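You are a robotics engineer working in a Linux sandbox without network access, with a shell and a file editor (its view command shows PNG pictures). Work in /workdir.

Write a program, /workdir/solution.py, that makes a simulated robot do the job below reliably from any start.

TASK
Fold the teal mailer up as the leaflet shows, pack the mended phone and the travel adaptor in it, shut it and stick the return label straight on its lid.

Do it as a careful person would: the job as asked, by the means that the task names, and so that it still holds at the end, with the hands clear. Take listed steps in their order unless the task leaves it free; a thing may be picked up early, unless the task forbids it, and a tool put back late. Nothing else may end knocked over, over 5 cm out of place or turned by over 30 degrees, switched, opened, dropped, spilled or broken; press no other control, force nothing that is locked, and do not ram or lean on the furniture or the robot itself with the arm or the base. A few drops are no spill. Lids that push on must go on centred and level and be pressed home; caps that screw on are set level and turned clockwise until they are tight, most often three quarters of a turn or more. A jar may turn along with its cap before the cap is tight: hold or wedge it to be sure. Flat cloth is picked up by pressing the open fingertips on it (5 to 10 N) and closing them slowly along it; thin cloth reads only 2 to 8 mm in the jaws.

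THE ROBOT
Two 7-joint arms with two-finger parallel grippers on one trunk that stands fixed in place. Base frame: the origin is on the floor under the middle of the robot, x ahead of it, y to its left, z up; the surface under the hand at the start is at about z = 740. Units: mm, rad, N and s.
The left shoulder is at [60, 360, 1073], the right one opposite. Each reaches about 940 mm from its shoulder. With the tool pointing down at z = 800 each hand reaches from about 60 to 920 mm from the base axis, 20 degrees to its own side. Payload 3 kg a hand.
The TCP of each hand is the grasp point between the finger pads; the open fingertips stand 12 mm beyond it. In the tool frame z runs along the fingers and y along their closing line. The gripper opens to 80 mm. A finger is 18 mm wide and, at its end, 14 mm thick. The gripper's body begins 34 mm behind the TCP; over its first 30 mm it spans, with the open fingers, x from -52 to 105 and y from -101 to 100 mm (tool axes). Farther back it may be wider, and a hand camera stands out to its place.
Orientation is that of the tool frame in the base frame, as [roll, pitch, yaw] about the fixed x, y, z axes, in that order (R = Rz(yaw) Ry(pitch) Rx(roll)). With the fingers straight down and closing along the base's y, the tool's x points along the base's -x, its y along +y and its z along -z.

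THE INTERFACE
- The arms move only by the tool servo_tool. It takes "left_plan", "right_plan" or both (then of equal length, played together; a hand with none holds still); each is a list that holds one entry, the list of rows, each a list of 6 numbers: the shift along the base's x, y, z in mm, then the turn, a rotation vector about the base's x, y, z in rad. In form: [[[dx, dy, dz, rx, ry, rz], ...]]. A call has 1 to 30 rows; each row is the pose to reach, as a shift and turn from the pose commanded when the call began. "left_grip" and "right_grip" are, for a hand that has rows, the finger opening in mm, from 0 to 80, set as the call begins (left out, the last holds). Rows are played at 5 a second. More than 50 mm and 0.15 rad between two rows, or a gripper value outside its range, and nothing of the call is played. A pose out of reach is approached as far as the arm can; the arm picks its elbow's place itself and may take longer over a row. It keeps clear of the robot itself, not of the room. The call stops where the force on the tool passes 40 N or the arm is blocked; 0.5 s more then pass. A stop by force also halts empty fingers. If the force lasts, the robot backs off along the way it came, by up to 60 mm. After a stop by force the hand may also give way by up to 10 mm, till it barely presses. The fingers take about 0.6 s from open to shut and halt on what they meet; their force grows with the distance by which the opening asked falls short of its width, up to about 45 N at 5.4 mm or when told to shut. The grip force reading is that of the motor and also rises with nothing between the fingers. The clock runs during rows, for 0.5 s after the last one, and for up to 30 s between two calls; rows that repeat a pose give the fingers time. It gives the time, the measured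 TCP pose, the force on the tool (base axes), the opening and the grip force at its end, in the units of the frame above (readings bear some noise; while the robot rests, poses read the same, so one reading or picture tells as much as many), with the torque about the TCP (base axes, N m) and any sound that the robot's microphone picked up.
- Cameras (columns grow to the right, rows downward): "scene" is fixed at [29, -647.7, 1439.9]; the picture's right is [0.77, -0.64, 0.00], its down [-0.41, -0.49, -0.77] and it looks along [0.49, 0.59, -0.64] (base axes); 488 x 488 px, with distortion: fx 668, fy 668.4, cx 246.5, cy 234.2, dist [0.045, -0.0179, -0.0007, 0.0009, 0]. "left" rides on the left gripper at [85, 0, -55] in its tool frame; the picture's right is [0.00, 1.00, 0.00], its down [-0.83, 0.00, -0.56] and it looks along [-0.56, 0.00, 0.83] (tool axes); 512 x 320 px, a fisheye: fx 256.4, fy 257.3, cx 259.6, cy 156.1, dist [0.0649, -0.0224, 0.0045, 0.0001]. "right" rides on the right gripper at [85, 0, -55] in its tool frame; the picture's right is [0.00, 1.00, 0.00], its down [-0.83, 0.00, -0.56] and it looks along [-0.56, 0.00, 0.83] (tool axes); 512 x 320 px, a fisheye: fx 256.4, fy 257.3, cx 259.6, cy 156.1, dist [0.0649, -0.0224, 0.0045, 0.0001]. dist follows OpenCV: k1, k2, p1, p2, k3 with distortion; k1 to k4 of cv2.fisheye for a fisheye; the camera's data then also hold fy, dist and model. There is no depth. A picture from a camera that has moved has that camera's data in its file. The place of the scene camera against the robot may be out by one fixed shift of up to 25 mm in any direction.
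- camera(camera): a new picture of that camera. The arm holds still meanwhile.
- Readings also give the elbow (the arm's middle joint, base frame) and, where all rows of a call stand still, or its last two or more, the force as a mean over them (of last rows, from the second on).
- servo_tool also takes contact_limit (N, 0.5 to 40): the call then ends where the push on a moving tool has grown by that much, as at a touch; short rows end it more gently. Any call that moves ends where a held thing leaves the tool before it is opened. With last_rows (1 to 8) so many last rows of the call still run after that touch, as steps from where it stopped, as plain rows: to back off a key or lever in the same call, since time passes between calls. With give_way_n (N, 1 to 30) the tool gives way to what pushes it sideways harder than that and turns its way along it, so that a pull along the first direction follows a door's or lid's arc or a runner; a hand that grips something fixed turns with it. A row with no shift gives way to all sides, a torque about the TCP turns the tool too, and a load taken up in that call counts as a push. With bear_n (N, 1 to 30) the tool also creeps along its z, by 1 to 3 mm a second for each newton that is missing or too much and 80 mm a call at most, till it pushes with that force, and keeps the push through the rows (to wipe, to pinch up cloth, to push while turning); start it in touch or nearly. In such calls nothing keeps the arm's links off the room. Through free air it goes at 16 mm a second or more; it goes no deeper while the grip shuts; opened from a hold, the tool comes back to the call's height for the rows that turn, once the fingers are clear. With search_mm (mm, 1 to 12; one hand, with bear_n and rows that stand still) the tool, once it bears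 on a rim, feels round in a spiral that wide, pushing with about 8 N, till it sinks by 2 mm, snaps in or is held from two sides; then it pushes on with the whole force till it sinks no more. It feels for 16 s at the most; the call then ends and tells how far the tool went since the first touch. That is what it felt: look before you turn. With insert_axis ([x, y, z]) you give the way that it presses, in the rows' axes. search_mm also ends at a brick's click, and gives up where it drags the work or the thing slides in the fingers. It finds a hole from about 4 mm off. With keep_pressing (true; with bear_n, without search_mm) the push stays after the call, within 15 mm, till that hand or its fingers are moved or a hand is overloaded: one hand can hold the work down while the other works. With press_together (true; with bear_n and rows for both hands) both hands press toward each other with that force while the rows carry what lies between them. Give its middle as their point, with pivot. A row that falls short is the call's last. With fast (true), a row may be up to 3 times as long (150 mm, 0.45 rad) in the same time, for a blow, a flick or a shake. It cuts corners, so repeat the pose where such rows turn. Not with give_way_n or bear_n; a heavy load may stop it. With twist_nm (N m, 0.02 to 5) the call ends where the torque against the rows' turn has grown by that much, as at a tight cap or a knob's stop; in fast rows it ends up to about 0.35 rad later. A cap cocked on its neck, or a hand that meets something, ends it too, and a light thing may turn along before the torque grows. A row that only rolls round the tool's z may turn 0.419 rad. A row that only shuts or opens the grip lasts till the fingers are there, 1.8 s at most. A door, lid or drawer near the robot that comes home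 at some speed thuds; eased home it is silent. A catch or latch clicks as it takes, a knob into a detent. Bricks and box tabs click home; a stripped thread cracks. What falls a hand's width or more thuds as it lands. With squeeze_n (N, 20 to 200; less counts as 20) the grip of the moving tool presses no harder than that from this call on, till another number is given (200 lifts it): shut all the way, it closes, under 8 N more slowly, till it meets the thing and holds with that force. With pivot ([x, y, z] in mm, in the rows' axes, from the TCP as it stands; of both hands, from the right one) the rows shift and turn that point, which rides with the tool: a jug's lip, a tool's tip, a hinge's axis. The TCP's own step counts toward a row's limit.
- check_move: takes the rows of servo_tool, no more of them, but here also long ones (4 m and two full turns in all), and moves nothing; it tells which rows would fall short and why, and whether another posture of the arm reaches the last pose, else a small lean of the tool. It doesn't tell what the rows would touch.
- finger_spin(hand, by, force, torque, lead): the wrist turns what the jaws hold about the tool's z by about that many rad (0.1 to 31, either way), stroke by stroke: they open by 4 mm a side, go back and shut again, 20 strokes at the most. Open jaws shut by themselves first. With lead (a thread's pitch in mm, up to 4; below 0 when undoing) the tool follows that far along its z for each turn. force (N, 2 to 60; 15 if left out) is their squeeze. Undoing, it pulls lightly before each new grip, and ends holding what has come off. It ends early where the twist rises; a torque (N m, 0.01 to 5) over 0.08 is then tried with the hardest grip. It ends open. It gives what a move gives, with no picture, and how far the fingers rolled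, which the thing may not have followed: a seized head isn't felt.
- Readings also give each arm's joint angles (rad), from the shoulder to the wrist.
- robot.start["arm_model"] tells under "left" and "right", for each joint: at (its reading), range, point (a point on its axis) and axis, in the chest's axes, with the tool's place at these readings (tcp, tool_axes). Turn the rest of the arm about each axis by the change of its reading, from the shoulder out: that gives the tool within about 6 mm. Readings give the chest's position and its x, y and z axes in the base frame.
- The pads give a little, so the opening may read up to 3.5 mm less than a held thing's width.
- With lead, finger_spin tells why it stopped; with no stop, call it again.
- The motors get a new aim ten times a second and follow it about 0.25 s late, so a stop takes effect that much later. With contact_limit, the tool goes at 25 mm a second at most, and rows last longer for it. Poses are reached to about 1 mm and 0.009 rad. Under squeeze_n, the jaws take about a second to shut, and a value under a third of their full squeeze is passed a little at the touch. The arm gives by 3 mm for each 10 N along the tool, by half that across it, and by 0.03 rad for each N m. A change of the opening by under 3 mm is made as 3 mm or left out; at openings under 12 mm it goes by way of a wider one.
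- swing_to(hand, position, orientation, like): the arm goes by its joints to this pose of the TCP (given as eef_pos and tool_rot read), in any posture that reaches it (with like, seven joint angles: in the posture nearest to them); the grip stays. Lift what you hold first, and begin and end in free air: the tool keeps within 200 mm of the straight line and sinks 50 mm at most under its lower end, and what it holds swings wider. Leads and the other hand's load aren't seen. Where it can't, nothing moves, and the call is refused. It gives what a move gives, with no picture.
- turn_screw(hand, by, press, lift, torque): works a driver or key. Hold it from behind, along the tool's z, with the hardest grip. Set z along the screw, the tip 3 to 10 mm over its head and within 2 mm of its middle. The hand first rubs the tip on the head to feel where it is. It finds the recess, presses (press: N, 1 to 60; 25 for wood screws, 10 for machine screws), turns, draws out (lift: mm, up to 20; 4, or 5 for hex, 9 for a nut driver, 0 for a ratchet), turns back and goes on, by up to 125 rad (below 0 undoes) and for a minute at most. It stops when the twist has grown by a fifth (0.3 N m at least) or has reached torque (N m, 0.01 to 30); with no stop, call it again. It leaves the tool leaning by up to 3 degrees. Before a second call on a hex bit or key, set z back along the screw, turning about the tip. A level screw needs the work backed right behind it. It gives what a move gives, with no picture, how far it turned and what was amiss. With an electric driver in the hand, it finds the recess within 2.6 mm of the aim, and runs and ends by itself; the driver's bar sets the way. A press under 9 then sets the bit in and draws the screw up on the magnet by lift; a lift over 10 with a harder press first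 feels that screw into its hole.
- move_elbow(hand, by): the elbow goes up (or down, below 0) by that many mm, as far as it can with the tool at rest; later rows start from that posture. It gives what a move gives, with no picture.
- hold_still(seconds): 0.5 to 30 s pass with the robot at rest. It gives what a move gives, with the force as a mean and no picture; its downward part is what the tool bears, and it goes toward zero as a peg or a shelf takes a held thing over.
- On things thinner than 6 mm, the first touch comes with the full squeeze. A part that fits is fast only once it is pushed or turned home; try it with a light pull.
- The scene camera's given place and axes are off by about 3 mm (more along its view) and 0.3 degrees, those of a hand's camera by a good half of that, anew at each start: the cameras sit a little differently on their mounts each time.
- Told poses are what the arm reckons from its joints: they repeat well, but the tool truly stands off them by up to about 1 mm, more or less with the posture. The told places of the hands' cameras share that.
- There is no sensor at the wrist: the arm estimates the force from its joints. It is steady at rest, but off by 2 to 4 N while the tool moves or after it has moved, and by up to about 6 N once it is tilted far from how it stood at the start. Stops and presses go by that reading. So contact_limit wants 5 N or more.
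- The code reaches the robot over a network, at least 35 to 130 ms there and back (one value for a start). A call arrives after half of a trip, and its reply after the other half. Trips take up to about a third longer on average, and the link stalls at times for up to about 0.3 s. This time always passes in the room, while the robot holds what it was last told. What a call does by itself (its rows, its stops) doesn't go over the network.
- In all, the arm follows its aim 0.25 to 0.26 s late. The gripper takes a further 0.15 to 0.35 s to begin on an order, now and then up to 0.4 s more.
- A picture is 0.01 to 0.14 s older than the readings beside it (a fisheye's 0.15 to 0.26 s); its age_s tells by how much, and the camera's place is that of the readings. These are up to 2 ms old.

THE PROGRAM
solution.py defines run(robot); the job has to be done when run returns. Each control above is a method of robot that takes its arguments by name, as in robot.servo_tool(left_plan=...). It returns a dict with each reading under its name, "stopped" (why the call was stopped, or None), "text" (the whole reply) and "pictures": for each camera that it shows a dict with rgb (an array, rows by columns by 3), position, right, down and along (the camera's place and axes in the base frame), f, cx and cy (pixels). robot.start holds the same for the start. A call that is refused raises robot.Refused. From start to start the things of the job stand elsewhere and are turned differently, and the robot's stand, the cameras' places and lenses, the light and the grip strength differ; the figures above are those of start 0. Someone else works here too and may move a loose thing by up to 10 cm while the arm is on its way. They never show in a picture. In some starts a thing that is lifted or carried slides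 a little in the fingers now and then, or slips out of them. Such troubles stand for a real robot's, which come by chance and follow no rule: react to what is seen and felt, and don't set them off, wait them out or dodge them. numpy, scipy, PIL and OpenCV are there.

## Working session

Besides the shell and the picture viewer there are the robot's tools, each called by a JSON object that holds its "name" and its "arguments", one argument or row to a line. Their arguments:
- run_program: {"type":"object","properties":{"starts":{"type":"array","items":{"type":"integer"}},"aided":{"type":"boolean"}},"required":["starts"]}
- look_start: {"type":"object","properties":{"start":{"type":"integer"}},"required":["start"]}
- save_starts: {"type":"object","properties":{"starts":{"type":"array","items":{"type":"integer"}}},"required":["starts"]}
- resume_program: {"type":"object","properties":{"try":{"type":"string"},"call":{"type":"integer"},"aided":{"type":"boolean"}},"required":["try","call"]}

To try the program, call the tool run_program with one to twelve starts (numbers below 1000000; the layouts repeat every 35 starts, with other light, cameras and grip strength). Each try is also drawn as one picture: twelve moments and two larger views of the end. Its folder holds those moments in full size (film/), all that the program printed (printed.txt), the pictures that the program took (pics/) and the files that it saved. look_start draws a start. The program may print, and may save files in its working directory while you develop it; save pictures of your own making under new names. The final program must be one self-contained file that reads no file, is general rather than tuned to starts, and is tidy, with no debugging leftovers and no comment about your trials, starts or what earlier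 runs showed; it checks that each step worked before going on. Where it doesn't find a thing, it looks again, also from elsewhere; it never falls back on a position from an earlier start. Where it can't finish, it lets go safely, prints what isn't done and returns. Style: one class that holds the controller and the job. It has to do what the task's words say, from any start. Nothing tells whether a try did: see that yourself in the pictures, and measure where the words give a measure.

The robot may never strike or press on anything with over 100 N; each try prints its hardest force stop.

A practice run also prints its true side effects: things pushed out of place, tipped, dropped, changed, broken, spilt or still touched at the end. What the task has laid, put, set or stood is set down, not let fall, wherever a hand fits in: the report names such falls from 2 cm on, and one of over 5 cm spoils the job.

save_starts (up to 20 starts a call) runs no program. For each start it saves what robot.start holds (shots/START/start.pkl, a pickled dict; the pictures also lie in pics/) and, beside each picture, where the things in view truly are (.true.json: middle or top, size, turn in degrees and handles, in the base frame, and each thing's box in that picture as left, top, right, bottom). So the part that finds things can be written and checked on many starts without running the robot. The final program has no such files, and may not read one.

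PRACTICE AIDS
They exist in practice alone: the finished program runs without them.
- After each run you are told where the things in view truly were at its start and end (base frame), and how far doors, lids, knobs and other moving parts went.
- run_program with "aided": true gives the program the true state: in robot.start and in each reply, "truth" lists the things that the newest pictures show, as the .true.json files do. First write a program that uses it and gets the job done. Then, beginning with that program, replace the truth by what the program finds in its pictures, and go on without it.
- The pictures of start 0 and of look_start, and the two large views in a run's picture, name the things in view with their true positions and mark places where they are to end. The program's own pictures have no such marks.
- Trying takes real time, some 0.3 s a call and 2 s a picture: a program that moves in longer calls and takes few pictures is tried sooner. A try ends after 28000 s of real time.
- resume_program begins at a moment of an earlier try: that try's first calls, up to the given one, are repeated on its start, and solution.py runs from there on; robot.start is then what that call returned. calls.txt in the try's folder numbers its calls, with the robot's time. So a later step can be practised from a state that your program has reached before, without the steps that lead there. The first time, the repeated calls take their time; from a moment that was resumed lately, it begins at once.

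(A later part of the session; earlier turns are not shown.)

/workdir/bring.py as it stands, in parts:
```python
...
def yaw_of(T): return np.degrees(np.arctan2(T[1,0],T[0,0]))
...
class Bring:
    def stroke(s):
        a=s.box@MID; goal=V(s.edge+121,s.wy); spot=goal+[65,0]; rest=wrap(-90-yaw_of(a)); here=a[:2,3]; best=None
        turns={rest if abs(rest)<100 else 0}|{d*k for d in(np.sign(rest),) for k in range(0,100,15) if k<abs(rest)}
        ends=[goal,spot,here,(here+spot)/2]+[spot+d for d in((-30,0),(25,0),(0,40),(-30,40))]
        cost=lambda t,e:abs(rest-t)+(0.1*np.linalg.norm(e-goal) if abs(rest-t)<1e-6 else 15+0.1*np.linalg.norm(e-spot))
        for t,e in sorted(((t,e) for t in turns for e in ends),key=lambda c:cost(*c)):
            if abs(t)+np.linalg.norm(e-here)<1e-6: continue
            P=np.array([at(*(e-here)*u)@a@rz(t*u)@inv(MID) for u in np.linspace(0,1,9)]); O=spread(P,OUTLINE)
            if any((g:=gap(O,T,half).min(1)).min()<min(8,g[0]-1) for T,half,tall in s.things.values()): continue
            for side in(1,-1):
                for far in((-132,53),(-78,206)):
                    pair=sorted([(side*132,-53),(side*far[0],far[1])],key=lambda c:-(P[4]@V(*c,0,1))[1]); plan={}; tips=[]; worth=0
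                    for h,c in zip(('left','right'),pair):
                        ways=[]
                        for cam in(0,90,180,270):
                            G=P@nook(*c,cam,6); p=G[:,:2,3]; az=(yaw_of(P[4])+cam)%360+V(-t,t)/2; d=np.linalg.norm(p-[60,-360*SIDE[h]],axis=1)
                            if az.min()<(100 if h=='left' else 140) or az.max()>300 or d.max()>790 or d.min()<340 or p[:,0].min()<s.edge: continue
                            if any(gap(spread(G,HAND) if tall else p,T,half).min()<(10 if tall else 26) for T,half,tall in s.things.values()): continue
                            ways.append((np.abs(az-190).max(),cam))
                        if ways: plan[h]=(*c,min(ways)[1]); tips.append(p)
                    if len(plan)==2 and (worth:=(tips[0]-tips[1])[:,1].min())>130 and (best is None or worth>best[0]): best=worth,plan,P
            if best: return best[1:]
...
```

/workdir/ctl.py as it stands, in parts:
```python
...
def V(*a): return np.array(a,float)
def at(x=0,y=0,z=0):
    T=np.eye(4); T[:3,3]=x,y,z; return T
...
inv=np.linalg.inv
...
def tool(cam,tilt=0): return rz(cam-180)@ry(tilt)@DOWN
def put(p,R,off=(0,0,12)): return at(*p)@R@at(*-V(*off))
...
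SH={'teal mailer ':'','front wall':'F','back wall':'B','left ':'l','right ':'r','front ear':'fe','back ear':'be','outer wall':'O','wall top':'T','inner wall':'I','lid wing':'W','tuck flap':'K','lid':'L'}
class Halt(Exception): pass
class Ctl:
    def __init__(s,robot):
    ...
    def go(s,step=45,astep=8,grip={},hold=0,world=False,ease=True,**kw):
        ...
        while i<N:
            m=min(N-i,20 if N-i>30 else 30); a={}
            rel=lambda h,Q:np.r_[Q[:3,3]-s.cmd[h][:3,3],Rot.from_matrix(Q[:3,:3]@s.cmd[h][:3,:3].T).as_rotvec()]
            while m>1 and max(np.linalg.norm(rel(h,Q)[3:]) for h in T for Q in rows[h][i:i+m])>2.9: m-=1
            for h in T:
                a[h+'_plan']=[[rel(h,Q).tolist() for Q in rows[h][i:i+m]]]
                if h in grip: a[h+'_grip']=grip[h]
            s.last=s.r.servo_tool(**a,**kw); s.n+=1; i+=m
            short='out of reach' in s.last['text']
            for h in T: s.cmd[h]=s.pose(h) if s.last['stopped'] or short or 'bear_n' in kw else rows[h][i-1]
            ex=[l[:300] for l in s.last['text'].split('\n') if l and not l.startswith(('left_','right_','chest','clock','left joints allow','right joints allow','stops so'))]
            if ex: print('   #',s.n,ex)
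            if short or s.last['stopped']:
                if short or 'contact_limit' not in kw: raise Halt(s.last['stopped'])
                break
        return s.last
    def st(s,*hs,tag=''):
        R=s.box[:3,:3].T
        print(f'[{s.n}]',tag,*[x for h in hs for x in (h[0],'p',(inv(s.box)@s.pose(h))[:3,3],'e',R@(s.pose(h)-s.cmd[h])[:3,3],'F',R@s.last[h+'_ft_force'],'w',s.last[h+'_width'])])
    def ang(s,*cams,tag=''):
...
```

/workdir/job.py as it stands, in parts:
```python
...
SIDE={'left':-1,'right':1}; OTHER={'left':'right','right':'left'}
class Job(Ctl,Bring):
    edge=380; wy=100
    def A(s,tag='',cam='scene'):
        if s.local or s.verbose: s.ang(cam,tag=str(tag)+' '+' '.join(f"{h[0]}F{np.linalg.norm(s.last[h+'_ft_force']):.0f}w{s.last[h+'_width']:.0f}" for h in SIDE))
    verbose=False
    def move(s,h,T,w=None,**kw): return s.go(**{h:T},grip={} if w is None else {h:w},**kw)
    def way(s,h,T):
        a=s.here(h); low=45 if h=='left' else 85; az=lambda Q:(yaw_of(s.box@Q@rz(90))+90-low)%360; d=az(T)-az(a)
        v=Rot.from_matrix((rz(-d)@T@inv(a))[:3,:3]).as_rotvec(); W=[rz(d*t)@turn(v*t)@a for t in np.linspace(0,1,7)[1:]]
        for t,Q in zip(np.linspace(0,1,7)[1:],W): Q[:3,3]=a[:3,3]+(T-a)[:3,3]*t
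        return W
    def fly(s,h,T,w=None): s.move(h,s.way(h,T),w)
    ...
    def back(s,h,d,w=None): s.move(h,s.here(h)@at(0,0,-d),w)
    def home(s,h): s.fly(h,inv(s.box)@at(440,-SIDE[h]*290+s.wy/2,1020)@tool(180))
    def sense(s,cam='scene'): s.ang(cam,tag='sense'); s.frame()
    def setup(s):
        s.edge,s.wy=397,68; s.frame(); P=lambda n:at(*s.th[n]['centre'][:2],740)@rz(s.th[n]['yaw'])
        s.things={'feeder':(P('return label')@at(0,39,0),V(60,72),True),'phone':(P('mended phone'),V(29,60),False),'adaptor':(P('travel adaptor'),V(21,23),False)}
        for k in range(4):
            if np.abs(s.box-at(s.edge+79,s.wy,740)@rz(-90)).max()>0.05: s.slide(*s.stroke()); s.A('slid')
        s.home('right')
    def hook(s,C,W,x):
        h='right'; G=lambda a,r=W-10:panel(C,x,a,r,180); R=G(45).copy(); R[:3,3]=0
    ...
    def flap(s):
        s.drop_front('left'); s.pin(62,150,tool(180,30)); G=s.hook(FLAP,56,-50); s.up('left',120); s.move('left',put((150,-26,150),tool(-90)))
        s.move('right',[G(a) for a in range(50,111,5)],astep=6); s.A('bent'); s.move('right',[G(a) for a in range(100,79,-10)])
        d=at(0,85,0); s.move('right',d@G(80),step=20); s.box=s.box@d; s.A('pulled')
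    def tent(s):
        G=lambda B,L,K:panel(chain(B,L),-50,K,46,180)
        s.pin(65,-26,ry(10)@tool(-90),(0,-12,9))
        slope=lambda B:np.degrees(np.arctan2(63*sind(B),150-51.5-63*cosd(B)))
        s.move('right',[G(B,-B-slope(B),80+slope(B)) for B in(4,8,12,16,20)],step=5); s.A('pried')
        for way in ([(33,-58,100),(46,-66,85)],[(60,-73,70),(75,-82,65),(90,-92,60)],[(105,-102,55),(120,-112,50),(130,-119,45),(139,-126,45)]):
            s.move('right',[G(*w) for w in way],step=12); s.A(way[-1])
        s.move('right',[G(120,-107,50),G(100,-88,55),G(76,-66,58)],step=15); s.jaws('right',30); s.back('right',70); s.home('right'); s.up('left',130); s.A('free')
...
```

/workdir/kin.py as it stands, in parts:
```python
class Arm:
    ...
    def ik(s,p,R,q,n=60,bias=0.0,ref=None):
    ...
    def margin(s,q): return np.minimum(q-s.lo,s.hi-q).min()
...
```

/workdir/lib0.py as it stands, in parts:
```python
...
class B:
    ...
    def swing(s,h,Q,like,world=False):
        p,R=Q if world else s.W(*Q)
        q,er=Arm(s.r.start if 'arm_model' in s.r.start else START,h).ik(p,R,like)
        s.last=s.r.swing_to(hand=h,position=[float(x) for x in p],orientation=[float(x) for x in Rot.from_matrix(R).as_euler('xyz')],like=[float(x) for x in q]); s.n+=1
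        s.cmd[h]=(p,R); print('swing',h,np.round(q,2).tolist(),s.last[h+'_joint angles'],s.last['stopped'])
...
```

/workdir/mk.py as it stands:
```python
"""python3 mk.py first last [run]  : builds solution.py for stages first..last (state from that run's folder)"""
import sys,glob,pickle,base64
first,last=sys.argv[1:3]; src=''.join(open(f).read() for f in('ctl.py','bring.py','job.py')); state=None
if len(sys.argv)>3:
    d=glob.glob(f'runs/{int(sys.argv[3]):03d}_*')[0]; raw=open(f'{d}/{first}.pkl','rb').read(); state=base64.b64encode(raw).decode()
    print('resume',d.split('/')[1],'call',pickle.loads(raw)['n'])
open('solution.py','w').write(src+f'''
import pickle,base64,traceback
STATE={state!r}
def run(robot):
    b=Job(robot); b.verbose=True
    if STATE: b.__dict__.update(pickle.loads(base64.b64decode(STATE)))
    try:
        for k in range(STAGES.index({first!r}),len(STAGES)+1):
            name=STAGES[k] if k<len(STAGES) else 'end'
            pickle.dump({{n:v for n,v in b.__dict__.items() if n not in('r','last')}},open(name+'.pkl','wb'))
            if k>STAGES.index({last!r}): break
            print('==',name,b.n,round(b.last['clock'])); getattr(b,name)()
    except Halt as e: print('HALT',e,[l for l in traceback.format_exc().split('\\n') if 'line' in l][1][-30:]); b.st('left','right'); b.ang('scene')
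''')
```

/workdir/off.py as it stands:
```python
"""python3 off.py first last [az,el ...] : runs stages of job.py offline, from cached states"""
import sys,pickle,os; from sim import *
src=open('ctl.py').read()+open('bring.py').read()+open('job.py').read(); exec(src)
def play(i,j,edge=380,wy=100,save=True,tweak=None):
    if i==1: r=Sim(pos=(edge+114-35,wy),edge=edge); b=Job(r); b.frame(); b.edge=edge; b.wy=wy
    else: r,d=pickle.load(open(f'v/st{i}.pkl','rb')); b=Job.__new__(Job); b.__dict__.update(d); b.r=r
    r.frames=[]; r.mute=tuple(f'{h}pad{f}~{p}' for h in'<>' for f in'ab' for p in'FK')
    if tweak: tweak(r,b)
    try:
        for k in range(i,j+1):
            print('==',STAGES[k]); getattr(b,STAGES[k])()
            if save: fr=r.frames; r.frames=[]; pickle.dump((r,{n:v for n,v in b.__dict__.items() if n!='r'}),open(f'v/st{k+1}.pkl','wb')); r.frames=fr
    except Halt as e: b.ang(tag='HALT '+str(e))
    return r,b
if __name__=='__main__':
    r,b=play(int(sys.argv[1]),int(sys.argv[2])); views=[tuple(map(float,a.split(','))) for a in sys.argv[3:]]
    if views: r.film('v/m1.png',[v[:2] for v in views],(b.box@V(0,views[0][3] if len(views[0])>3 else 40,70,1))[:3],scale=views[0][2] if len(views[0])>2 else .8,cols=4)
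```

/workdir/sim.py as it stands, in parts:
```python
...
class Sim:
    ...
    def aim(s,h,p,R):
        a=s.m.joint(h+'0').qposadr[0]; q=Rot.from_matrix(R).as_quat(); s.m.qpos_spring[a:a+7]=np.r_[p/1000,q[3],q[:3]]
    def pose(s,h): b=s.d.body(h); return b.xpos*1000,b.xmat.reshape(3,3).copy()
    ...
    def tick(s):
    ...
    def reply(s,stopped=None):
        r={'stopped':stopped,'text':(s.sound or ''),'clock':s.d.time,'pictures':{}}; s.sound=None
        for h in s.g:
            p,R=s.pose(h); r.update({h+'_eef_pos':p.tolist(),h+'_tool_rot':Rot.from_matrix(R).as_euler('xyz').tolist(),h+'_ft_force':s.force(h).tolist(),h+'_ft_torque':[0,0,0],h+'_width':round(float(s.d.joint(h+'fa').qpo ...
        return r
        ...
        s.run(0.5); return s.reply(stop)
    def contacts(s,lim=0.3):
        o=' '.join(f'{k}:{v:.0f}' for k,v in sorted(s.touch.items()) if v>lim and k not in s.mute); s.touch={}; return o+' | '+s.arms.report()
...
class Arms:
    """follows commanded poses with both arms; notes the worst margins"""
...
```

```bash
cd /workdir && python3 - <<'EOF'
from off import *
np.set_printoptions(precision=2)
A=Arms()
for h in A.a:
  a=A.a[h]; print(h,a.q0,a.lo,a.hi)
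  for p in((440,-SIDE[h]*250,900),(600,100,800)):
    o=[]
    for sgn in(1,-1):
        q=a.q0.copy()
        for az in range(180,180+sgn*270,sgn*5):
            q,e=a.ik(V(*p),tool(az)[:3,:3],q,n=23,bias=.03)
            if e>.01 or a.margin(q)<.03: break
        o.append((az,q))
    print(p,o)
for k in(2,3,4):
    r,d=pickle.load(open(f'v/st{k}.pkl','rb')); print(k,r.arms.q, {h:round(yaw_of(T)) for h,T in d['cmd'].items()})
EOF
```

```text
left [ 0.05 -0.62  0.01  2.69  0.01  1.07  0.05] [-2.86 -1.73 -2.86  0.1  -2.86 -0.58 -3.65] [2.86 1.73 2.86 3.04 2.86 3.12 2.08]
(440, 250, 900) [(290, array([-0.36, -0.16,  0.67,  2.73,  0.19,  0.54,  2.06])), (-50, array([ 0.68, -0.14, -0.41,  2.74, -0.11,  0.53, -3.63]))]
(600, 100, 800) [(305, array([ 1.28,  0.85, -0.86,  1.95,  0.92,  0.79,  2.06])), (-85, array([-0.45,  0.92,  0.94,  1.94, -1.02,  0.85, -3.56]))]
right [ 0.36  0.21  0.08  2.05 -0.02  0.88  0.46] [-2.86 -1.73 -2.86  0.1  -2.86 -0.58 -3.65] [2.86 1.73 2.86 3.04 2.86 3.12 2.08]
(440, -250, 900) [(410, array([ 0.69, -0.14, -0.43,  2.74, -0.11,  0.53, -3.63])), (70, array([-0.32, -0.15,  0.63,  2.73,  0.18,  0.54,  2.06]))]
(600, 100, 800) [(445, array([ 0.12,  1.06,  0.78,  1.46, -0.84,  0.98, -3.5 ])), (80, array([ 1.25,  1.02, -0.72,  1.47,  0.76,  0.94,  2.06]))]
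2 {'left': array([ 0.02, -0.45,  0.03,  2.67,  0.02,  0.92,  0.04]), 'right': array([ 0.4 , -0.39, -0.09,  2.62, -0.04,  0.91,  0.34])} {'left': 180, 'right': 180}
3 {'left': array([-2.04, -1.09,  2.16,  1.7 ,  1.15,  1.1 , -1.9 ]), 'right': array([ 0.22, -0.39,  0.09,  2.62,  0.04,  0.91,  0.27])} {'left': 90, 'right': 180}
4 {'left': array([-1.76, -1.59,  1.48,  1.95,  1.56,  1.66,  2.06]), 'right': array([ 0.39,  0.47,  0.55,  2.4 , -1.08,  0.43,  0.32])} {'left': 0, 'right': -90}
```

```bash
cd /workdir && python3 - <<'EOF'
import pickle,numpy as np
np.set_printoptions(precision=2,suppress=True,linewidth=200)
from collections import Counter
C=Counter()
for k in range(35):
    s=pickle.load(open(f'shots/{k}/start.pkl','rb')); m=s['arm_model']
    C[str([(h,np.sign(np.array(m[h]['axis'])[[0,6],2]),m[h]['range'][6]) for h in m])]+=1
    if k in(0,7,33): print(k,s['left_eef_pos'],s['left_tool_rot'],s['left_joint angles'],s['right_joint angles'],m['left']['point'][0],m['right']['point'][0])
print(C)
EOF
grep -h "left joints allow" -r runs/*/printed.txt | head -3
```

```text
0 [502.6, 250.7, 1007.3] [3.141, 0.0, 3.142] [0.129, -0.19, 0.112, 2.461, 0.028, 0.871, 0.222] [0.089, 0.079, 0.087, 2.047, -0.009, 1.018, 0.18] [60.0, 360.0, 0.0] [60.0, -360.0, 0.0]
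7 [406.7, 338.8, 1058.9] [3.14, 0.002, 3.14] [0.049, -0.623, 0.012, 2.695, 0.007, 1.07, 0.054] [0.363, 0.209, 0.082, 2.053, -0.023, 0.88, 0.457] [60.0, 360.0, 0.0] [60.0, -360.0, 0.0]
33 [524.7, 327.6, 1071.7] [3.141, 0.0, -3.142] [-0.005, -0.244, 0.072, 2.339, 0.019, 1.045, 0.054] [0.286, 0.288, 0.079, 1.73, -0.024, 1.126, 0.374] [60.0, 360.0, 0.0] [60.0, -360.0, 0.0]
Counter({"[('left', array([-1.,  1.]), [-3.64774, 2.07694]), ('right', array([ 1., -1.]), [-3.64774, 2.07694])]": 35})
left joints allow a turn about the tool's z of: [4.189, -3.142]
dict_keys(['stopped', 'text', 'clock', 'left_eef_pos', 'left_tool_rot', 'left_ft_force', 'left_ft_torque', 'left_width', 'left_grasp_force', 'left_joint angles', 'left_elbow', 'right_eef_pos', 'right_tool_rot', 'right_ft_force', 'right_ft_torque', 'right_width', 'right_grasp_force', 'right_joint angles', 'right_elbow', "left joints allow a turn about the tool's z of", "right joints allow a turn about the tool's z of", 'chest position', 'chest axes', 'truth', 'pictures']) dict_keys([])
```

```bash
cd /workdir && python3 - <<'EOF'
import pickle
for k in (0,7,33):
    s=pickle.load(open(f'shots/{k}/start.pkl','rb')); print({n:v for n,v in s.items() if 'allow' in n})
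P=pickle.load(open('runs/035_start33/survey.pkl','rb')); print(P['left']['text'][:300])
EOF
grep -h "joints allow" -r runs/*/printed.txt | cut -c1-200 | head
```

```text
{}
{}
{}
taken
left joints allow a turn about the tool's z of: [4.189, -3.142]
right joints allow a turn about the tool's z of: [2.269, -4.712]
dict_keys(['stopped', 'text', 'clock', 'left_eef_pos', 'left_tool_rot', 'left_ft_force', 'left_ft_torque', 'left_width', 'left_grasp_force', 'left_joint angles', 'left_elbow', 'right_eef_pos', 'right_
```

```bash
cd /workdir && python3 - <<'EOF'
s=open('/workdir/job.py').read()
s=s.replace("low=45 if h=='left' else 85","low=-60 if h=='left' else 60").replace("s.move('left',put((150,-26,150),tool(-90)))","s.fly('left',put((150,-26,150),tool(-90)))")
open('/workdir/job.py','w').write(s)
s=open('/workdir/bring.py').read()
s=s.replace("az.min()<(100 if h=='left' else 140) or az.max()>300","np.abs(az-180-20*SIDE[h]).max()>100").replace("np.abs(az-190).max()","np.abs(az-180-10*SIDE[h]).max()")
open('/workdir/bring.py','w').write(s)
EOF
python3 off.py 1 5 | cut -c1-260
```

```text
== front
[4] pinned lF17w-0 rF0w80 | base [ 0.  -0.   1.5] yaw -90.0 tilt 0 | <fina~base:9 <finb~base:9 | l:j4 0.36 r:j4 0.98 gap 157CP
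[7] under lF17w-0 rF0w44 | base [-0.  -0.   1.5] yaw -90.0 tilt 0 | <fina~base:9 <finb~base:9 | l:j4 0.61 r:j4 0.59 gap 69CP
[9] lifted lF17w-0 rF3w44 F=25 | base [-0.  -0.   1.5] yaw -90.0 tilt 0 | <fina~base:9 <finb~base:9 >fina~F:2 | l:j4 0.62 r:j4 0.72 gap 68CP
[11] shut lF17w-0 rF1w2 F=44 | base [0.3 0.6 1.5] yaw -89.6 tilt 0 | <fina~base:9 <finb~base:9 | l:j4 0.62 r:j4 0.72 gap 71CP
[15] bent lF0w-0 rF4w2 F=114 | base [0.3 0.6 1.5] yaw -89.8 tilt 0 | <fina~base:3 <finb~base:2 | l:j4 0.37 r:j4 0.72 gap 65CP
[21] free lF0w-0 rF0w30 F=60 | base [0.5 0.3 1.5] yaw -90.0 tilt 0 |  | l:j4 0.37 r:j4 0.66 gap 143PL
== turn_lid_near
[27] held lF1w2 rF0w30 F=84 | base [0.5 0.2 1.6] yaw -90.0 tilt 0 |  | l:j7 0.02 r:j4 0.42 gap 111LP
[31] carried lF2w2 rF0w30 F=84 | base [-0.   0.4  1.8] yaw 90.2 tilt 0 |  | l:j4 0.55 r:j4 0.42 gap 125LP
== flap
[39] pinned lF17w-0 rF0w30 F=60 | base [ 0.1 -0.   2.4] yaw 90.0 tilt 1 | <fina~L:9 <finb~L:9 | l:j1 0.33 r:j4 0.42 gap 225FP
[42] under lF17w-0 rF0w44 F=60 | base [ 0.1 -0.   2.3] yaw 90.0 tilt 1 | <fina~L:9 <finb~L:9 | l:j4 0.59 r:j4 0.38 gap 7FL
[44] lifted lF17w-0 rF1w44 F=60 K=23 | base [0.1 0.  2.3] yaw 90.0 tilt 1 | <fina~L:9 <finb~L:9 >fina~K:1 | l:j4 0.60 r:j4 0.72 gap 61CP
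[46] shut lF17w-0 rF2w2 F=60 K=44 | base [ 1.3 -0.8  2.3] yaw 90.5 tilt 1 | <fina~L:9 <finb~L:8 | l:j4 0.60 r:j4 0.72 gap 63CP
[51] bent lF0w-0 rF3w2 F=59 K=109 | base [ 0.3 -0.4  2. ] yaw 90.2 tilt 1 | <fina~L:3 <finb~L:2 | l:j7 0.28 r:j4 0.72 gap 59CP
[54] pulled lF0w-0 rF2w2 F=59 K=79 | base [-0.9 -0.9  1.6] yaw 90.0 tilt 0 |  | l:j7 0.25 r:j4 0.64 gap 115FL
== tent
[58] pinned lF27w-0 rF1w2 F=59 K=79 | base [-0.9 -0.8  1.5] yaw 90.0 tilt 0 | <finb~base:27 | l:j7 0.02 MISS 8 r:j4 0.63 gap 55FL
[60] pried lF27w-0 rF12w2 B=17 F=59 L=-42 K=106 | base [-0.9 -0.6  1.5] yaw 90.0 tilt 0 | <finb~base:27 | l:j7 0.02 MISS 7 r:j4 0.64 gap 59FL
[62] (46, -66, 85) lF27w-0 rF9w2 B=41 F=59 L=-59 K=83 | base [-0.8 -1.7  1.5] yaw 90.3 tilt 0 | <finb~base:28 | l:j7 0.02 MISS 5 r:j4 0.65 gap 67FL
[64] (90, -92, 60) lF27w-0 rF8w2 B=85 F=59 L=-87 K=60 | base [-0.7 -2.1  1.5] yaw 90.4 tilt 0 | <finb~base:27 | l:j7 0.02 MISS 5 r:j4 0.63 gap 52FP
[66] (139, -126, 45) lF27w-0 rF10w2 B=132 F=59 L=-121 K=48 | base [-0.7 -2.6  1.5] yaw 90.6 tilt 0 | <finb~base:27 | l:j7 0.02 MISS 5 r:j4 0.65 gap 26FP
[72] free lF0w-0 rF0w30 B=67 F=59 L=-61 K=57 | base [-0.6 -2.2  1.5] yaw 90.4 tilt 0 | <finb~base:27 | l:j7 0.02 MISS 5 r:j4 0.40 gap 19FW
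== turn_front_near
[77] held lF2w2 rF0w30 B=65 F=84 L=-61 K=57 | base [-0.  -0.   2.1] yaw 90.1 tilt 1 |  | l:j7 0.41 r:j4 0.42 gap 204FP
[81] carried lF2w2 rF0w30 B=62 F=84 L=-58 K=57 | base [0.1 0.4 2.2] yaw -90.1 tilt 1 |  | l:j4 0.49 r:j4 0.42 gap 110LP
```

```bash
cd /workdir && sed -i 's/tool(-90),(0,-12,9))/tool(-90),(0,-12,11.5))/' job.py && python3 mk.py front turn_front_near 39
```

```text
resume 039_start33 call 9
```

{"name": "resume_program", "arguments": {
  "try": "039_start33",
  "call": 9,
  "aided": true
}}

```text
start 33: the program ran to its end; ended at 74 s after 35 calls; force stops 0; side effects: none; picture: runs/040_start33/film.png
truly, at the start (base frame, mm): teal mailer middle [545.0, 33.0, 741.0], turned -99.0 degrees; mended phone middle [655.0, 378.0, 748.0], turned 86.0 degrees; teal mailer inside top [549.0, 32.0, 743.0], turned -99.0 degrees; travel adaptor middle [496.0, 517.0, 751.0], turned 148.0 degrees; return label middle [546.0, -275.0, 815.0], turned -81.0 degrees; label feeder middle [596.0, -267.0, 777.0], turned -81.0 degrees; teal mailer right lid wing middle [692.0, -92.0, 741.0], turned to 0.0 degrees (shut 90.0, open 0.0); teal mailer right back ear middle [609.0, -86.0, 741.0], turned to 0.0 degrees (shut 90.0, open 0.0); teal mailer right wall top middle [521.0, -120.0, 741.0], turned to -0.0 degrees (shut 90.0, open 0.0); teal mailer right outer wall middle [526.0, -86.0, 741.0], turned to -0.0 degrees (shut 90.0, open 0.0); teal mailer right inner wall middle [516.0, -154.0, 741.0], turned to -0.0 degrees (shut 90.0, open 0.0); teal mailer lid middle [707.0, 7.0, 741.0], turned to -0.0 degrees (shut 90.0, open 0.0); teal mailer left inner wall middle [574.0, 219.0, 741.0], turned to -0.0 degrees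 (shut 90.0, open 0.0); teal mailer back wall middle [627.0, 20.0, 741.0], turned to -0.0 degrees (shut 90.0, open 0.0); teal mailer left wall top middle [569.0, 186.0, 741.0], turned to -0.0 degrees (shut 90.0, open 0.0); teal mailer tuck flap middle [784.0, -5.0, 741.0], turned to -0.0 degrees (shut 90.0, open 0.0)
truly, at the end (base frame, mm): teal mailer middle [631.0, 70.0, 742.0], turned 90.0 degrees; mended phone middle [655.0, 378.0, 748.0], turned 86.0 degrees; teal mailer inside top [627.0, 70.0, 743.0], turned 90.0 degrees; travel adaptor middle [496.0, 517.0, 751.0], turned 148.0 degrees; return label middle [546.0, -275.0, 815.0], turned -81.0 degrees; teal mailer right front ear middle [697.0, 178.0, 767.0], turned to 1.3 degrees (shut 90.0, open 0.0); teal mailer front wall middle [699.0, 70.0, 768.0], turned to 57.8 degrees (shut 90.0, open 0.0); teal mailer right outer wall middle [630.0, 190.0, 742.0], turned to 0.5 degrees (shut 90.0, open 0.0); teal mailer right wall top middle [629.0, 225.0, 742.0], turned to 0.0 degrees (shut 90.0, open 0.0); teal mailer right inner wall middle [629.0, 259.0, 742.0], turned to -0.0 degrees (shut 90.0, open 0.0); teal mailer left front ear middle [699.0, -37.0, 767.0], turned to 1.3 degrees (shut 90.0, open 0.0); teal mailer right back ear middle [548.0, 177.0, 742.0], turned to 0.5 degrees (shut 90.0, open 0.0); teal mailer back wall middle [547.0, 69.0, 742.0], turned to -0.0 degrees (shut 90.0, open 0.0); mailer leaflet middle [941.0, 108.0, 873.0], turned -84.0 degrees; teal mailer left outer wall middle [632.0, -50.0, 742.0], turned to 0.0 degrees (shut 90.0, open 0.0); teal mailer left wall top middle [632.0, -85.0, 742.0], turned to 0.0 degrees (shut 90.0, open 0.0)
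truly, parts that move: teal mailer right lid wing turns from 90 (shut) to 0 (open) degrees: 0 at the start, 0 to 0.5 on the way, 0.5 at the end; teal mailer right back ear turns from 90 (shut) to 0 (open) degrees: 0 at the start, 0 to 0.5 on the way, 0.5 at the end; teal mailer right wall top turns from 90 (shut) to 0 (open) degrees: -0 at the start, -0.1 to -0 on the way, 0 at the end; teal mailer right outer wall turns from 90 (shut) to 0 (open) degrees: -0 at the start, -0 to 0.6 on the way, 0.5 at the end; teal mailer right inner wall turns from 90 (shut) to 0 (open) degrees: -0 at the start, -0.1 to -0 on the way, -0 at the end; teal mailer lid turns from 90 (shut) to 0 (open) degrees: -0 at the start, -0 to -0 on the way, 0 at the end; teal mailer left inner wall turns from 90 (shut) to 0 (open) degrees: -0 at the start, -0 to -0 on the way, -0 at the end; teal mailer back wall turns from 90 (shut) to 0 (open) degrees: -0 at the start, -0 to 0.2 on the way, -0 at the end
== front 9 14
[13] pinned lF13w0 rF1w0 | base [0. 2. 1.] yaw -89.0 tilt 0
[16] under lF16w0 rF2w44 | base [0. 2. 1.] yaw -89.0 tilt 0
[18] lifted lF16w0 rF5w44 F=15 lbe=3 lfe=2 lW=2 lO=4 | base [0. 4. 7.] yaw -89.0 tilt 4
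[20] shut lF16w0 rF2w3 F=43 | base [1. 5. 1.] yaw -89.0 tilt 0
[24] bent lF1w0 rF10w3 F=115 | base [ 4. -1.  1.] yaw -90.0 tilt 0
[30] free lF1w0 rF2w30 F=58 | base [4. 3. 2.] yaw -90.0 tilt 0
== turn_lid_near 31 51
[36] held lF3w3 rF1w30 F=84 | base [4. 1. 1.] yaw -90.0 tilt 0
[40] carried lF4w3 rF1w30 F=84 | base [2. 1. 2.] yaw 90.0 tilt 0
== flap 40 68
   # 43 ['left hand out of reach, approached as far as the arm can: row 2 (row 2: joint 3 at its end (1 is at the shoulder); short by 30.0 mm and 0.0 rad)']
HALT None olution.py", line 180, in flap
[43]  l p [ 65.7 -93.1  82.7] e [0. 0. 0.] F [-0.2  0.2  0.7] w 29.8 r p [-323.8  191.7  280.2] e [ 0.2 -0.3  0.2] F [0.  0.  0.6] w 29.8
[44]  F=58 | base [2. 1. 2.] yaw 90.0 tilt 0
```

```bash
cd /workdir && python3 - <<'EOF'
s=open('/workdir/ctl.py').read()
s=s.replace("            short='out of reach'","            LOG.append((s.n,{h:rows[h][i-m:i] for h in T},{k:v for k,v in s.last.items() if k not in('pictures','truth','text')}))\n            short='out of reach'")
s=s.replace("class Halt(","LOG=[]\nclass Halt(")
s=s.replace("    def st(s,","""    def swing(s,h,T,like):
        s.n+=1; s.last=s.r.swing_to(hand=h,position=T[:3,3].tolist(),orientation=Rot.from_matrix(T[:3,:3]).as_euler('xyz').tolist(),like=list(like)); s.cmd[h]=s.pose(h)
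        LOG.append((s.n,{h:[]},{k:v for k,v in s.last.items() if k not in('pictures','truth','text')}))
        if s.last['stopped']: raise Halt(s.last['stopped'])
    def st(s,""")
open('/workdir/ctl.py','w').write(s)
s=open('/workdir/mk.py').read()
s=s.replace("b.ang('scene')\n'''","b.ang('scene')\n    finally: pickle.dump(LOG,open('log.pkl','wb'))\n'''")
open('/workdir/mk.py','w').write(s)
s=open('/workdir/sim.py').read()
s=s.replace("    def contacts(","""    def swing_to(s,hand,position,orientation,like=None):
        h=hand; p=np.array(position); R=Rot.from_euler('xyz',orientation).as_matrix(); c=s.cmd[h]; v=Rot.from_matrix(R@c[1].T).as_rotvec()
        for t in np.linspace(0,1,80): s.cmd[h]=(c[0]+(p-c[0])*t,Rot.from_rotvec(v*t).as_matrix()@c[1]); s.aim(h,*s.cmd[h]); s.tick()
        s.arms.q[h]=s.arms.a[h].ik(p,R,like,n=60)[0]; s.run(.5); return s.reply()
    def contacts(""")
open('/workdir/sim.py','w').write(s)
s=open('/workdir/job.py').read()
s=s.replace("s.fly(h,inv(s.box)@at(440,-SIDE[h]*290+s.wy/2,1020)@tool(180))","s.swing(h,at(520,-SIDE[h]*300+s.wy/2,1020)@tool(180),POSTURE)")
s=s.replace("class Job(","POSTURE=[-1.2,0.45,1.3,2.35,-0.5,0.9,0.3]\nclass Job(")
s=s.replace("        s.home('right')\n    def hook","        s.home('right'); s.home('left')\n    def hook")
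open('/workdir/job.py','w').write(s)
EOF
cat > jl.py <<'EOF'
import sys,glob,pickle,numpy as np
np.set_printoptions(precision=2,suppress=True,linewidth=200)
L=pickle.load(open(glob.glob(f'runs/{int(sys.argv[1]):03d}_*')[0]+'/log.pkl','rb')); a,b=(int(x) for x in (sys.argv[2:4] or (0,9999)))
for n,rows,r in L:
    if a<=n<=b:
        for h in rows: print(n,h[0],len(rows[h]),np.round(r[h+'_eef_pos']).astype(int),np.array(r[h+'_joint angles']),round(r['clock']))
EOF
python3 off.py 1 5 | cut -c1-260 | grep -v "^==" | awk -F'|' '{print substr($1,1,30), $NF}'; python3 mk.py setup turn_front_near
```

```text
[4] pinned lF17w-0 rF0w80   l:j4 0.36 r:j4 0.98 gap 157CP
[7] under lF17w-0 rF0w44   l:j4 0.61 r:j4 0.59 gap 69CP
[9] lifted lF17w-0 rF3w44 F=25  l:j4 0.62 r:j4 0.72 gap 68CP
[11] shut lF17w-0 rF1w2 F=44   l:j4 0.62 r:j4 0.72 gap 71CP
[15] bent lF0w-0 rF4w2 F=114   l:j4 0.46 r:j4 0.72 gap 65CP
[21] free lF0w-0 rF0w30 F=60   l:j4 0.63 r:j4 0.66 gap 157PL
[27] held lF1w2 rF0w30 F=84   l:j7 0.02 MISS 544 r:j4 0.66 gap 139LP
[31] carried lF2w2 rF0w30 F=84  l:j4 0.55 r:j4 0.67 gap 154LP
[39] pinned lF17w-0 rF0w30 F=6  l:j1 0.32 r:j4 0.68 gap 242FP
[42] under lF17w-0 rF0w44 F=60  l:j4 0.59 r:j4 0.46 gap 10FL
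[44] lifted lF17w-0 rF2w44 F=6  l:j4 0.60 r:j6 0.48 gap 61CP
[46] shut lF17w-0 rF2w2 F=60 K  l:j4 0.60 r:j6 0.50 gap 63CP
[51] bent lF0w-0 rF3w2 F=59 K=  l:j7 0.28 r:j3 0.02 MISS 24 gap 59CP
[54] pulled lF0w-0 rF2w2 F=59   l:j7 0.25 r:j3 0.15 gap 115FL
[58] pinned lF19w-0 rF2w2 F=59  l:j7 0.02 MISS 7 r:j3 0.43 gap 56FL
[60] pried lF20w-0 rF12w2 B=16  l:j7 0.02 MISS 6 r:j3 0.50 gap 59FL
[62] (46, -66, 85) lF16w-0 rF9  l:j7 0.02 MISS 5 r:j3 0.55 gap 68FL
[64] (90, -92, 60) lF19w-0 rF8  l:j7 0.02 MISS 5 r:j4 0.58 gap 53FP
[66] (139, -126, 45) lF20w-0 r  l:j7 0.02 MISS 5 r:j4 0.60 gap 27FP
[72] free lF0w-0 rF0w30 B=66 F  l:j7 0.02 MISS 5 r:j4 0.53 gap 19FW
[77] held lF2w2 rF0w30 B=65 F=  l:j7 0.41 r:j4 0.66 gap 221FP
[81] carried lF2w2 rF0w30 B=61  l:j4 0.49 r:j4 0.68 gap 138LP
```

{"name": "run_program", "arguments": {
  "starts": [33],
  "aided": true
}}

```text
start 33: the program ran to its end; ended at 75 s after 45 calls; force stops 0; side effects: none; picture: runs/041_start33/film.png
truly, at the start (base frame, mm): teal mailer middle [545.0, 33.0, 741.0], turned -99.0 degrees; mended phone middle [655.0, 378.0, 748.0], turned 86.0 degrees; teal mailer inside top [549.0, 32.0, 743.0], turned -99.0 degrees; travel adaptor middle [496.0, 517.0, 751.0], turned 148.0 degrees; return label middle [546.0, -275.0, 815.0], turned -81.0 degrees; label feeder middle [596.0, -267.0, 777.0], turned -81.0 degrees; teal mailer right lid wing middle [692.0, -92.0, 741.0], turned to 0.0 degrees (shut 90.0, open 0.0); teal mailer right back ear middle [609.0, -86.0, 741.0], turned to 0.0 degrees (shut 90.0, open 0.0); teal mailer right wall top middle [521.0, -120.0, 741.0], turned to -0.0 degrees (shut 90.0, open 0.0); teal mailer right outer wall middle [526.0, -86.0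, 741.0], turned to -0.0 degrees (shut 90.0, open 0.0); teal mailer right inner wall middle [516.0, -154.0, 741.0], turned to -0.0 degrees (shut 90.0, open 0.0); teal mailer lid middle [707.0, 7.0, 741.0], turned to -0.0 degrees (shut 90.0, open 0.0); teal mailer left inner wall middle [574.0, 219.0, 741.0], turned to -0.0 degrees (shut 90.0, open 0.0); teal mailer back wall middle [627.0, 20.0, 741.0], turned to -0.0 degrees (shut 90.0, open 0.0); teal mailer left wall top middle [569.0, 186.0, 741.0], turned to -0.0 degrees (shut 90.0, open 0.0); teal mailer tuck flap middle [784.0, -5.0, 741.0], turned to -0.0 degrees (shut 90.0, open 0.0)
truly, at the end (base frame, mm): teal mailer middle [632.0, 68.0, 742.0], turned 90.0 degrees; mended phone middle [655.0, 378.0, 748.0], turned 86.0 degrees; teal mailer inside top [628.0, 68.0, 743.0], turned 90.0 degrees; travel adaptor middle [496.0, 517.0, 751.0], turned 148.0 degrees; return label middle [546.0, -275.0, 815.0], turned -81.0 degrees; teal mailer right front ear middle [698.0, 176.0, 767.0], turned to 0.9 degrees (shut 90.0, open 0.0); teal mailer front wall middle [700.0, 69.0, 768.0], turned to 57.0 degrees (shut 90.0, open 0.0); teal mailer right outer wall middle [631.0, 188.0, 742.0], turned to 0.5 degrees (shut 90.0, open 0.0); teal mailer right wall top middle [630.0, 223.0, 742.0], turned to -0.0 degrees (shut 90.0, open 0.0); teal mailer right inner wall middle [630.0, 257.0, 742.0], turned to -0.0 degrees (shut 90.0, open 0.0); teal mailer left front ear middle [700.0, -39.0, 767.0], turned to 0.8 degrees (shut 90.0, open 0.0); teal mailer right back ear middle [549.0, 175.0, 742.0], turned to 0.5 degrees (shut 90.0, open 0.0); teal mailer back wall middle [548.0, 68.0, 742.0], turned to -0.0 degrees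 (shut 90.0, open 0.0); mailer leaflet middle [941.0, 108.0, 873.0], turned -84.0 degrees; teal mailer left outer wall middle [632.0, -52.0, 742.0], turned to 0.0 degrees (shut 90.0, open 0.0); teal mailer left wall top middle [633.0, -87.0, 742.0], turned to 0.0 degrees (shut 90.0, open 0.0)
truly, parts that move: teal mailer right lid wing turns from 90 (shut) to 0 (open) degrees: 0 at the start, 0 to 0.5 on the way, 0.5 at the end; teal mailer right back ear turns from 90 (shut) to 0 (open) degrees: 0 at the start, 0 to 0.5 on the way, 0.5 at the end; teal mailer right wall top turns from 90 (shut) to 0 (open) degrees: -0 at the start, -0.1 to -0 on the way, -0 at the end; teal mailer right outer wall turns from 90 (shut) to 0 (open) degrees: -0 at the start, -0 to 0.5 on the way, 0.5 at the end; teal mailer right inner wall turns from 90 (shut) to 0 (open) degrees: -0 at the start, -0 to -0 on the way, -0 at the end; teal mailer lid turns from 90 (shut) to 0 (open) degrees: -0 at the start, -0 to -0 on the way, 0 at the end; teal mailer left inner wall turns from 90 (shut) to 0 (open) degrees: -0 at the start, -0 to -0 on the way, 0 at the end; teal mailer back wall turns from 90 (shut) to 0 (open) degrees: -0 at the start, -0 to -0 on the way, -0 at the end
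== setup 0 0
[8] slid lF3w0 rF2w0 | base [0. 2. 2.] yaw -89.0 tilt 0
== front 10 16
[14] pinned lF19w0 rF1w0 | base [0. 2. 1.] yaw -89.0 tilt 0
[17] under lF19w0 rF2w44 | base [0. 2. 1.] yaw -89.0 tilt 0
[19] lifted lF21w0 rF4w44 F=18 lbe=2 lW=2 lO=2 | base [0. 3. 5.] yaw -89.0 tilt 2
[21] shut lF17w0 rF3w3 F=41 | base [0. 5. 1.] yaw -89.0 tilt 0
[25] bent lF2w0 rF12w3 F=114 | base [1. 0. 1.] yaw -89.0 tilt 0
[31] free lF2w0 rF1w30 F=57 | base [2. 3. 2.] yaw -90.0 tilt 0
== turn_lid_near 32 52
[37] held lF5w3 rF1w30 F=84 | base [2. 1. 2.] yaw -90.0 tilt 0
[41] carried lF3w3 rF1w30 F=84 | base [1. 0. 2.] yaw 90.0 tilt 0
== flap 41 69
   # 44 ['left hand out of reach, approached as far as the arm can: row 2 (row 2: the arm is stretched; short by 39.0 mm and 0.0 rad)']
HALT None olution.py", line 187, in flap
[44]  l p [ 65.6 -92.1  74.4] e [0. 0. 0.] F [ 1.3 -1.1  1. ] w 29.8 r p [-333.8  112.1  280.1] e [ 0.3 -0.1  0.1] F [-0.2  0.2 -0.4] w 29.6
[45]  F=57 | base [0. 0. 2.] yaw 90.0 tilt 0
```

```bash
cd /workdir && python3 jl.py 41
```

```text
1 l 9 [637 172 872] [ 0.15  0.45  0.16  2.   -0.12  0.7   0.23] 2
1 r 9 [ 453 -106  872] [ 0.41  0.13  0.15  2.51 -0.05  0.5   0.77] 2
2 l 5 [636 172 760] [ 0.19  0.69  0.12  1.96 -0.16  0.5   0.27] 4
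2 r 5 [ 454 -106  760] [ 0.47  0.45  0.08  2.46 -0.16  0.24  0.85] 4
3 l 4 [637 173 752] [ 0.19  0.71  0.12  1.95 -0.16  0.49  0.27] 6
3 r 4 [ 454 -106  752] [ 0.47  0.47  0.07  2.45 -0.16  0.22  0.85] 6
4 l 1 [637 172 753] [ 0.19  0.7   0.12  1.95 -0.16  0.49  0.27] 6
4 r 1 [ 454 -106  753] [ 0.47  0.47  0.07  2.45 -0.16  0.22  0.85] 6
5 l 3 [630 167 754] [ 0.2   0.69  0.12  1.97 -0.16  0.48  0.28] 8
5 r 3 [ 460 -101  753] [ 0.47  0.48  0.07  2.42 -0.16  0.24  0.85] 8
6 l 8 [539 214 753] [ 0.2   0.52  0.07  2.35 -0.13  0.28  0.39] 10
6 r 8 [414 -78 754] [ 0.54  0.45  0.09  2.5  -0.21  0.2   0.83] 10
7 l 5 [542 218 872] [ 0.14  0.21  0.14  2.4  -0.05  0.54  0.32] 12
7 r 5 [409 -82 872] [ 0.44  0.08  0.22  2.58 -0.04  0.48  0.7 ] 12
9 r 0 [ 520 -266 1020] [-0.64 -0.25  0.83  2.4   0.24  0.93  0.03] 14
10 l 0 [ 520  334 1020] [-0.57 -0.24  0.61  2.43  0.18  0.91 -0.08] 16
11 l 14 [486 136 885] [-0.49  0.19  0.91  2.52  0.89  0.44  1.17] 20
12 l 5 [486 136 764] [-0.37  0.64  0.78  2.44  0.84  0.1   1.  ] 21
13 l 4 [486 136 758] [-0.37  0.67  0.78  2.43  0.84  0.09  0.99] 23
15 r 15 [339  18 840] [-0.72 -0.85  1.9   2.65 -0.44 -0.04  0.25] 27
16 r 9 [382  18 744] [-1.01 -1.14  2.14  2.47 -0.38 -0.22  0.35] 29
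18 r 4 [386  17 778] [-0.99 -1.05  2.08  2.52 -0.41 -0.19  0.3 ] 31
20 r 4 [386  18 780] [-0.98 -1.06  2.07  2.52 -0.41 -0.19  0.3 ] 33
22 l 5 [486 136 872] [-0.45  0.23  0.87  2.52  0.89  0.41  1.14] 35
23 l 0 [ 520  334 1020] [-0.59 -0.25  0.64  2.43  0.18  0.92 -0.08] 37
24 r 12 [449  19 795] [-2.05 -0.65  2.72  1.94  0.61  1.05 -1.3 ] 40
26 r 5 [415  18 800] [-1.47 -0.59  2.43  2.34  0.75  0.31 -1.22] 42
27 r 4 [464  20 800] [-1.58 -0.65  2.44  2.23  0.74  0.37 -1.28] 44
28 r 3 [447  18 792] [-1.4  -0.77  2.44  2.34  0.84 -0.05 -1.18] 45
29 r 4 [447  18 792] [-1.4  -0.77  2.44  2.35  0.84 -0.05 -1.17] 48
30 r 4 [403  18 866] [-0.95 -0.69  2.05  2.5   0.77  0.14 -1.06] 49
32 r 0 [ 520 -266 1020] [-0.65 -0.25  0.83  2.4   0.23  0.93  0.02] 52
33 l 15 [420   3 896] [-0.79 -0.88  1.84  2.48  0.94  0.39  1.95] 56
34 l 9 [453   3 779] [-1.18 -1.02  2.24  2.28  1.25  0.21  1.74] 58
35 l 4 [453   3 780] [-1.17 -1.02  2.24  2.28  1.25  0.2   1.74] 60
36 l 4 [471   2 787] [-1.37 -0.9   2.16  2.14  1.03  0.7   1.69] 61
38 l 24 [667 155 787] [-2.26 -0.86  2.49  1.76  0.84  0.86 -1.53] 67
39 l 4 [688 133 787] [-2.26 -0.94  2.47  1.6   0.82  0.96 -1.7 ] 68
40 l 1 [688 133 787] [-2.26 -0.94  2.47  1.6   0.82  0.96 -1.7 ] 69
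42 l 4 [706 133 780] [-2.54 -1.33  2.38  0.83  0.9   1.72 -1.52] 71
43 l 4 [706 133 779] [-2.54 -1.34  2.38  0.83  0.9   1.72 -1.52] 73
44 l 5 [724 134 814] [-2.71 -1.44  2.43  0.45  0.89  1.87 -1.4 ] 75
```

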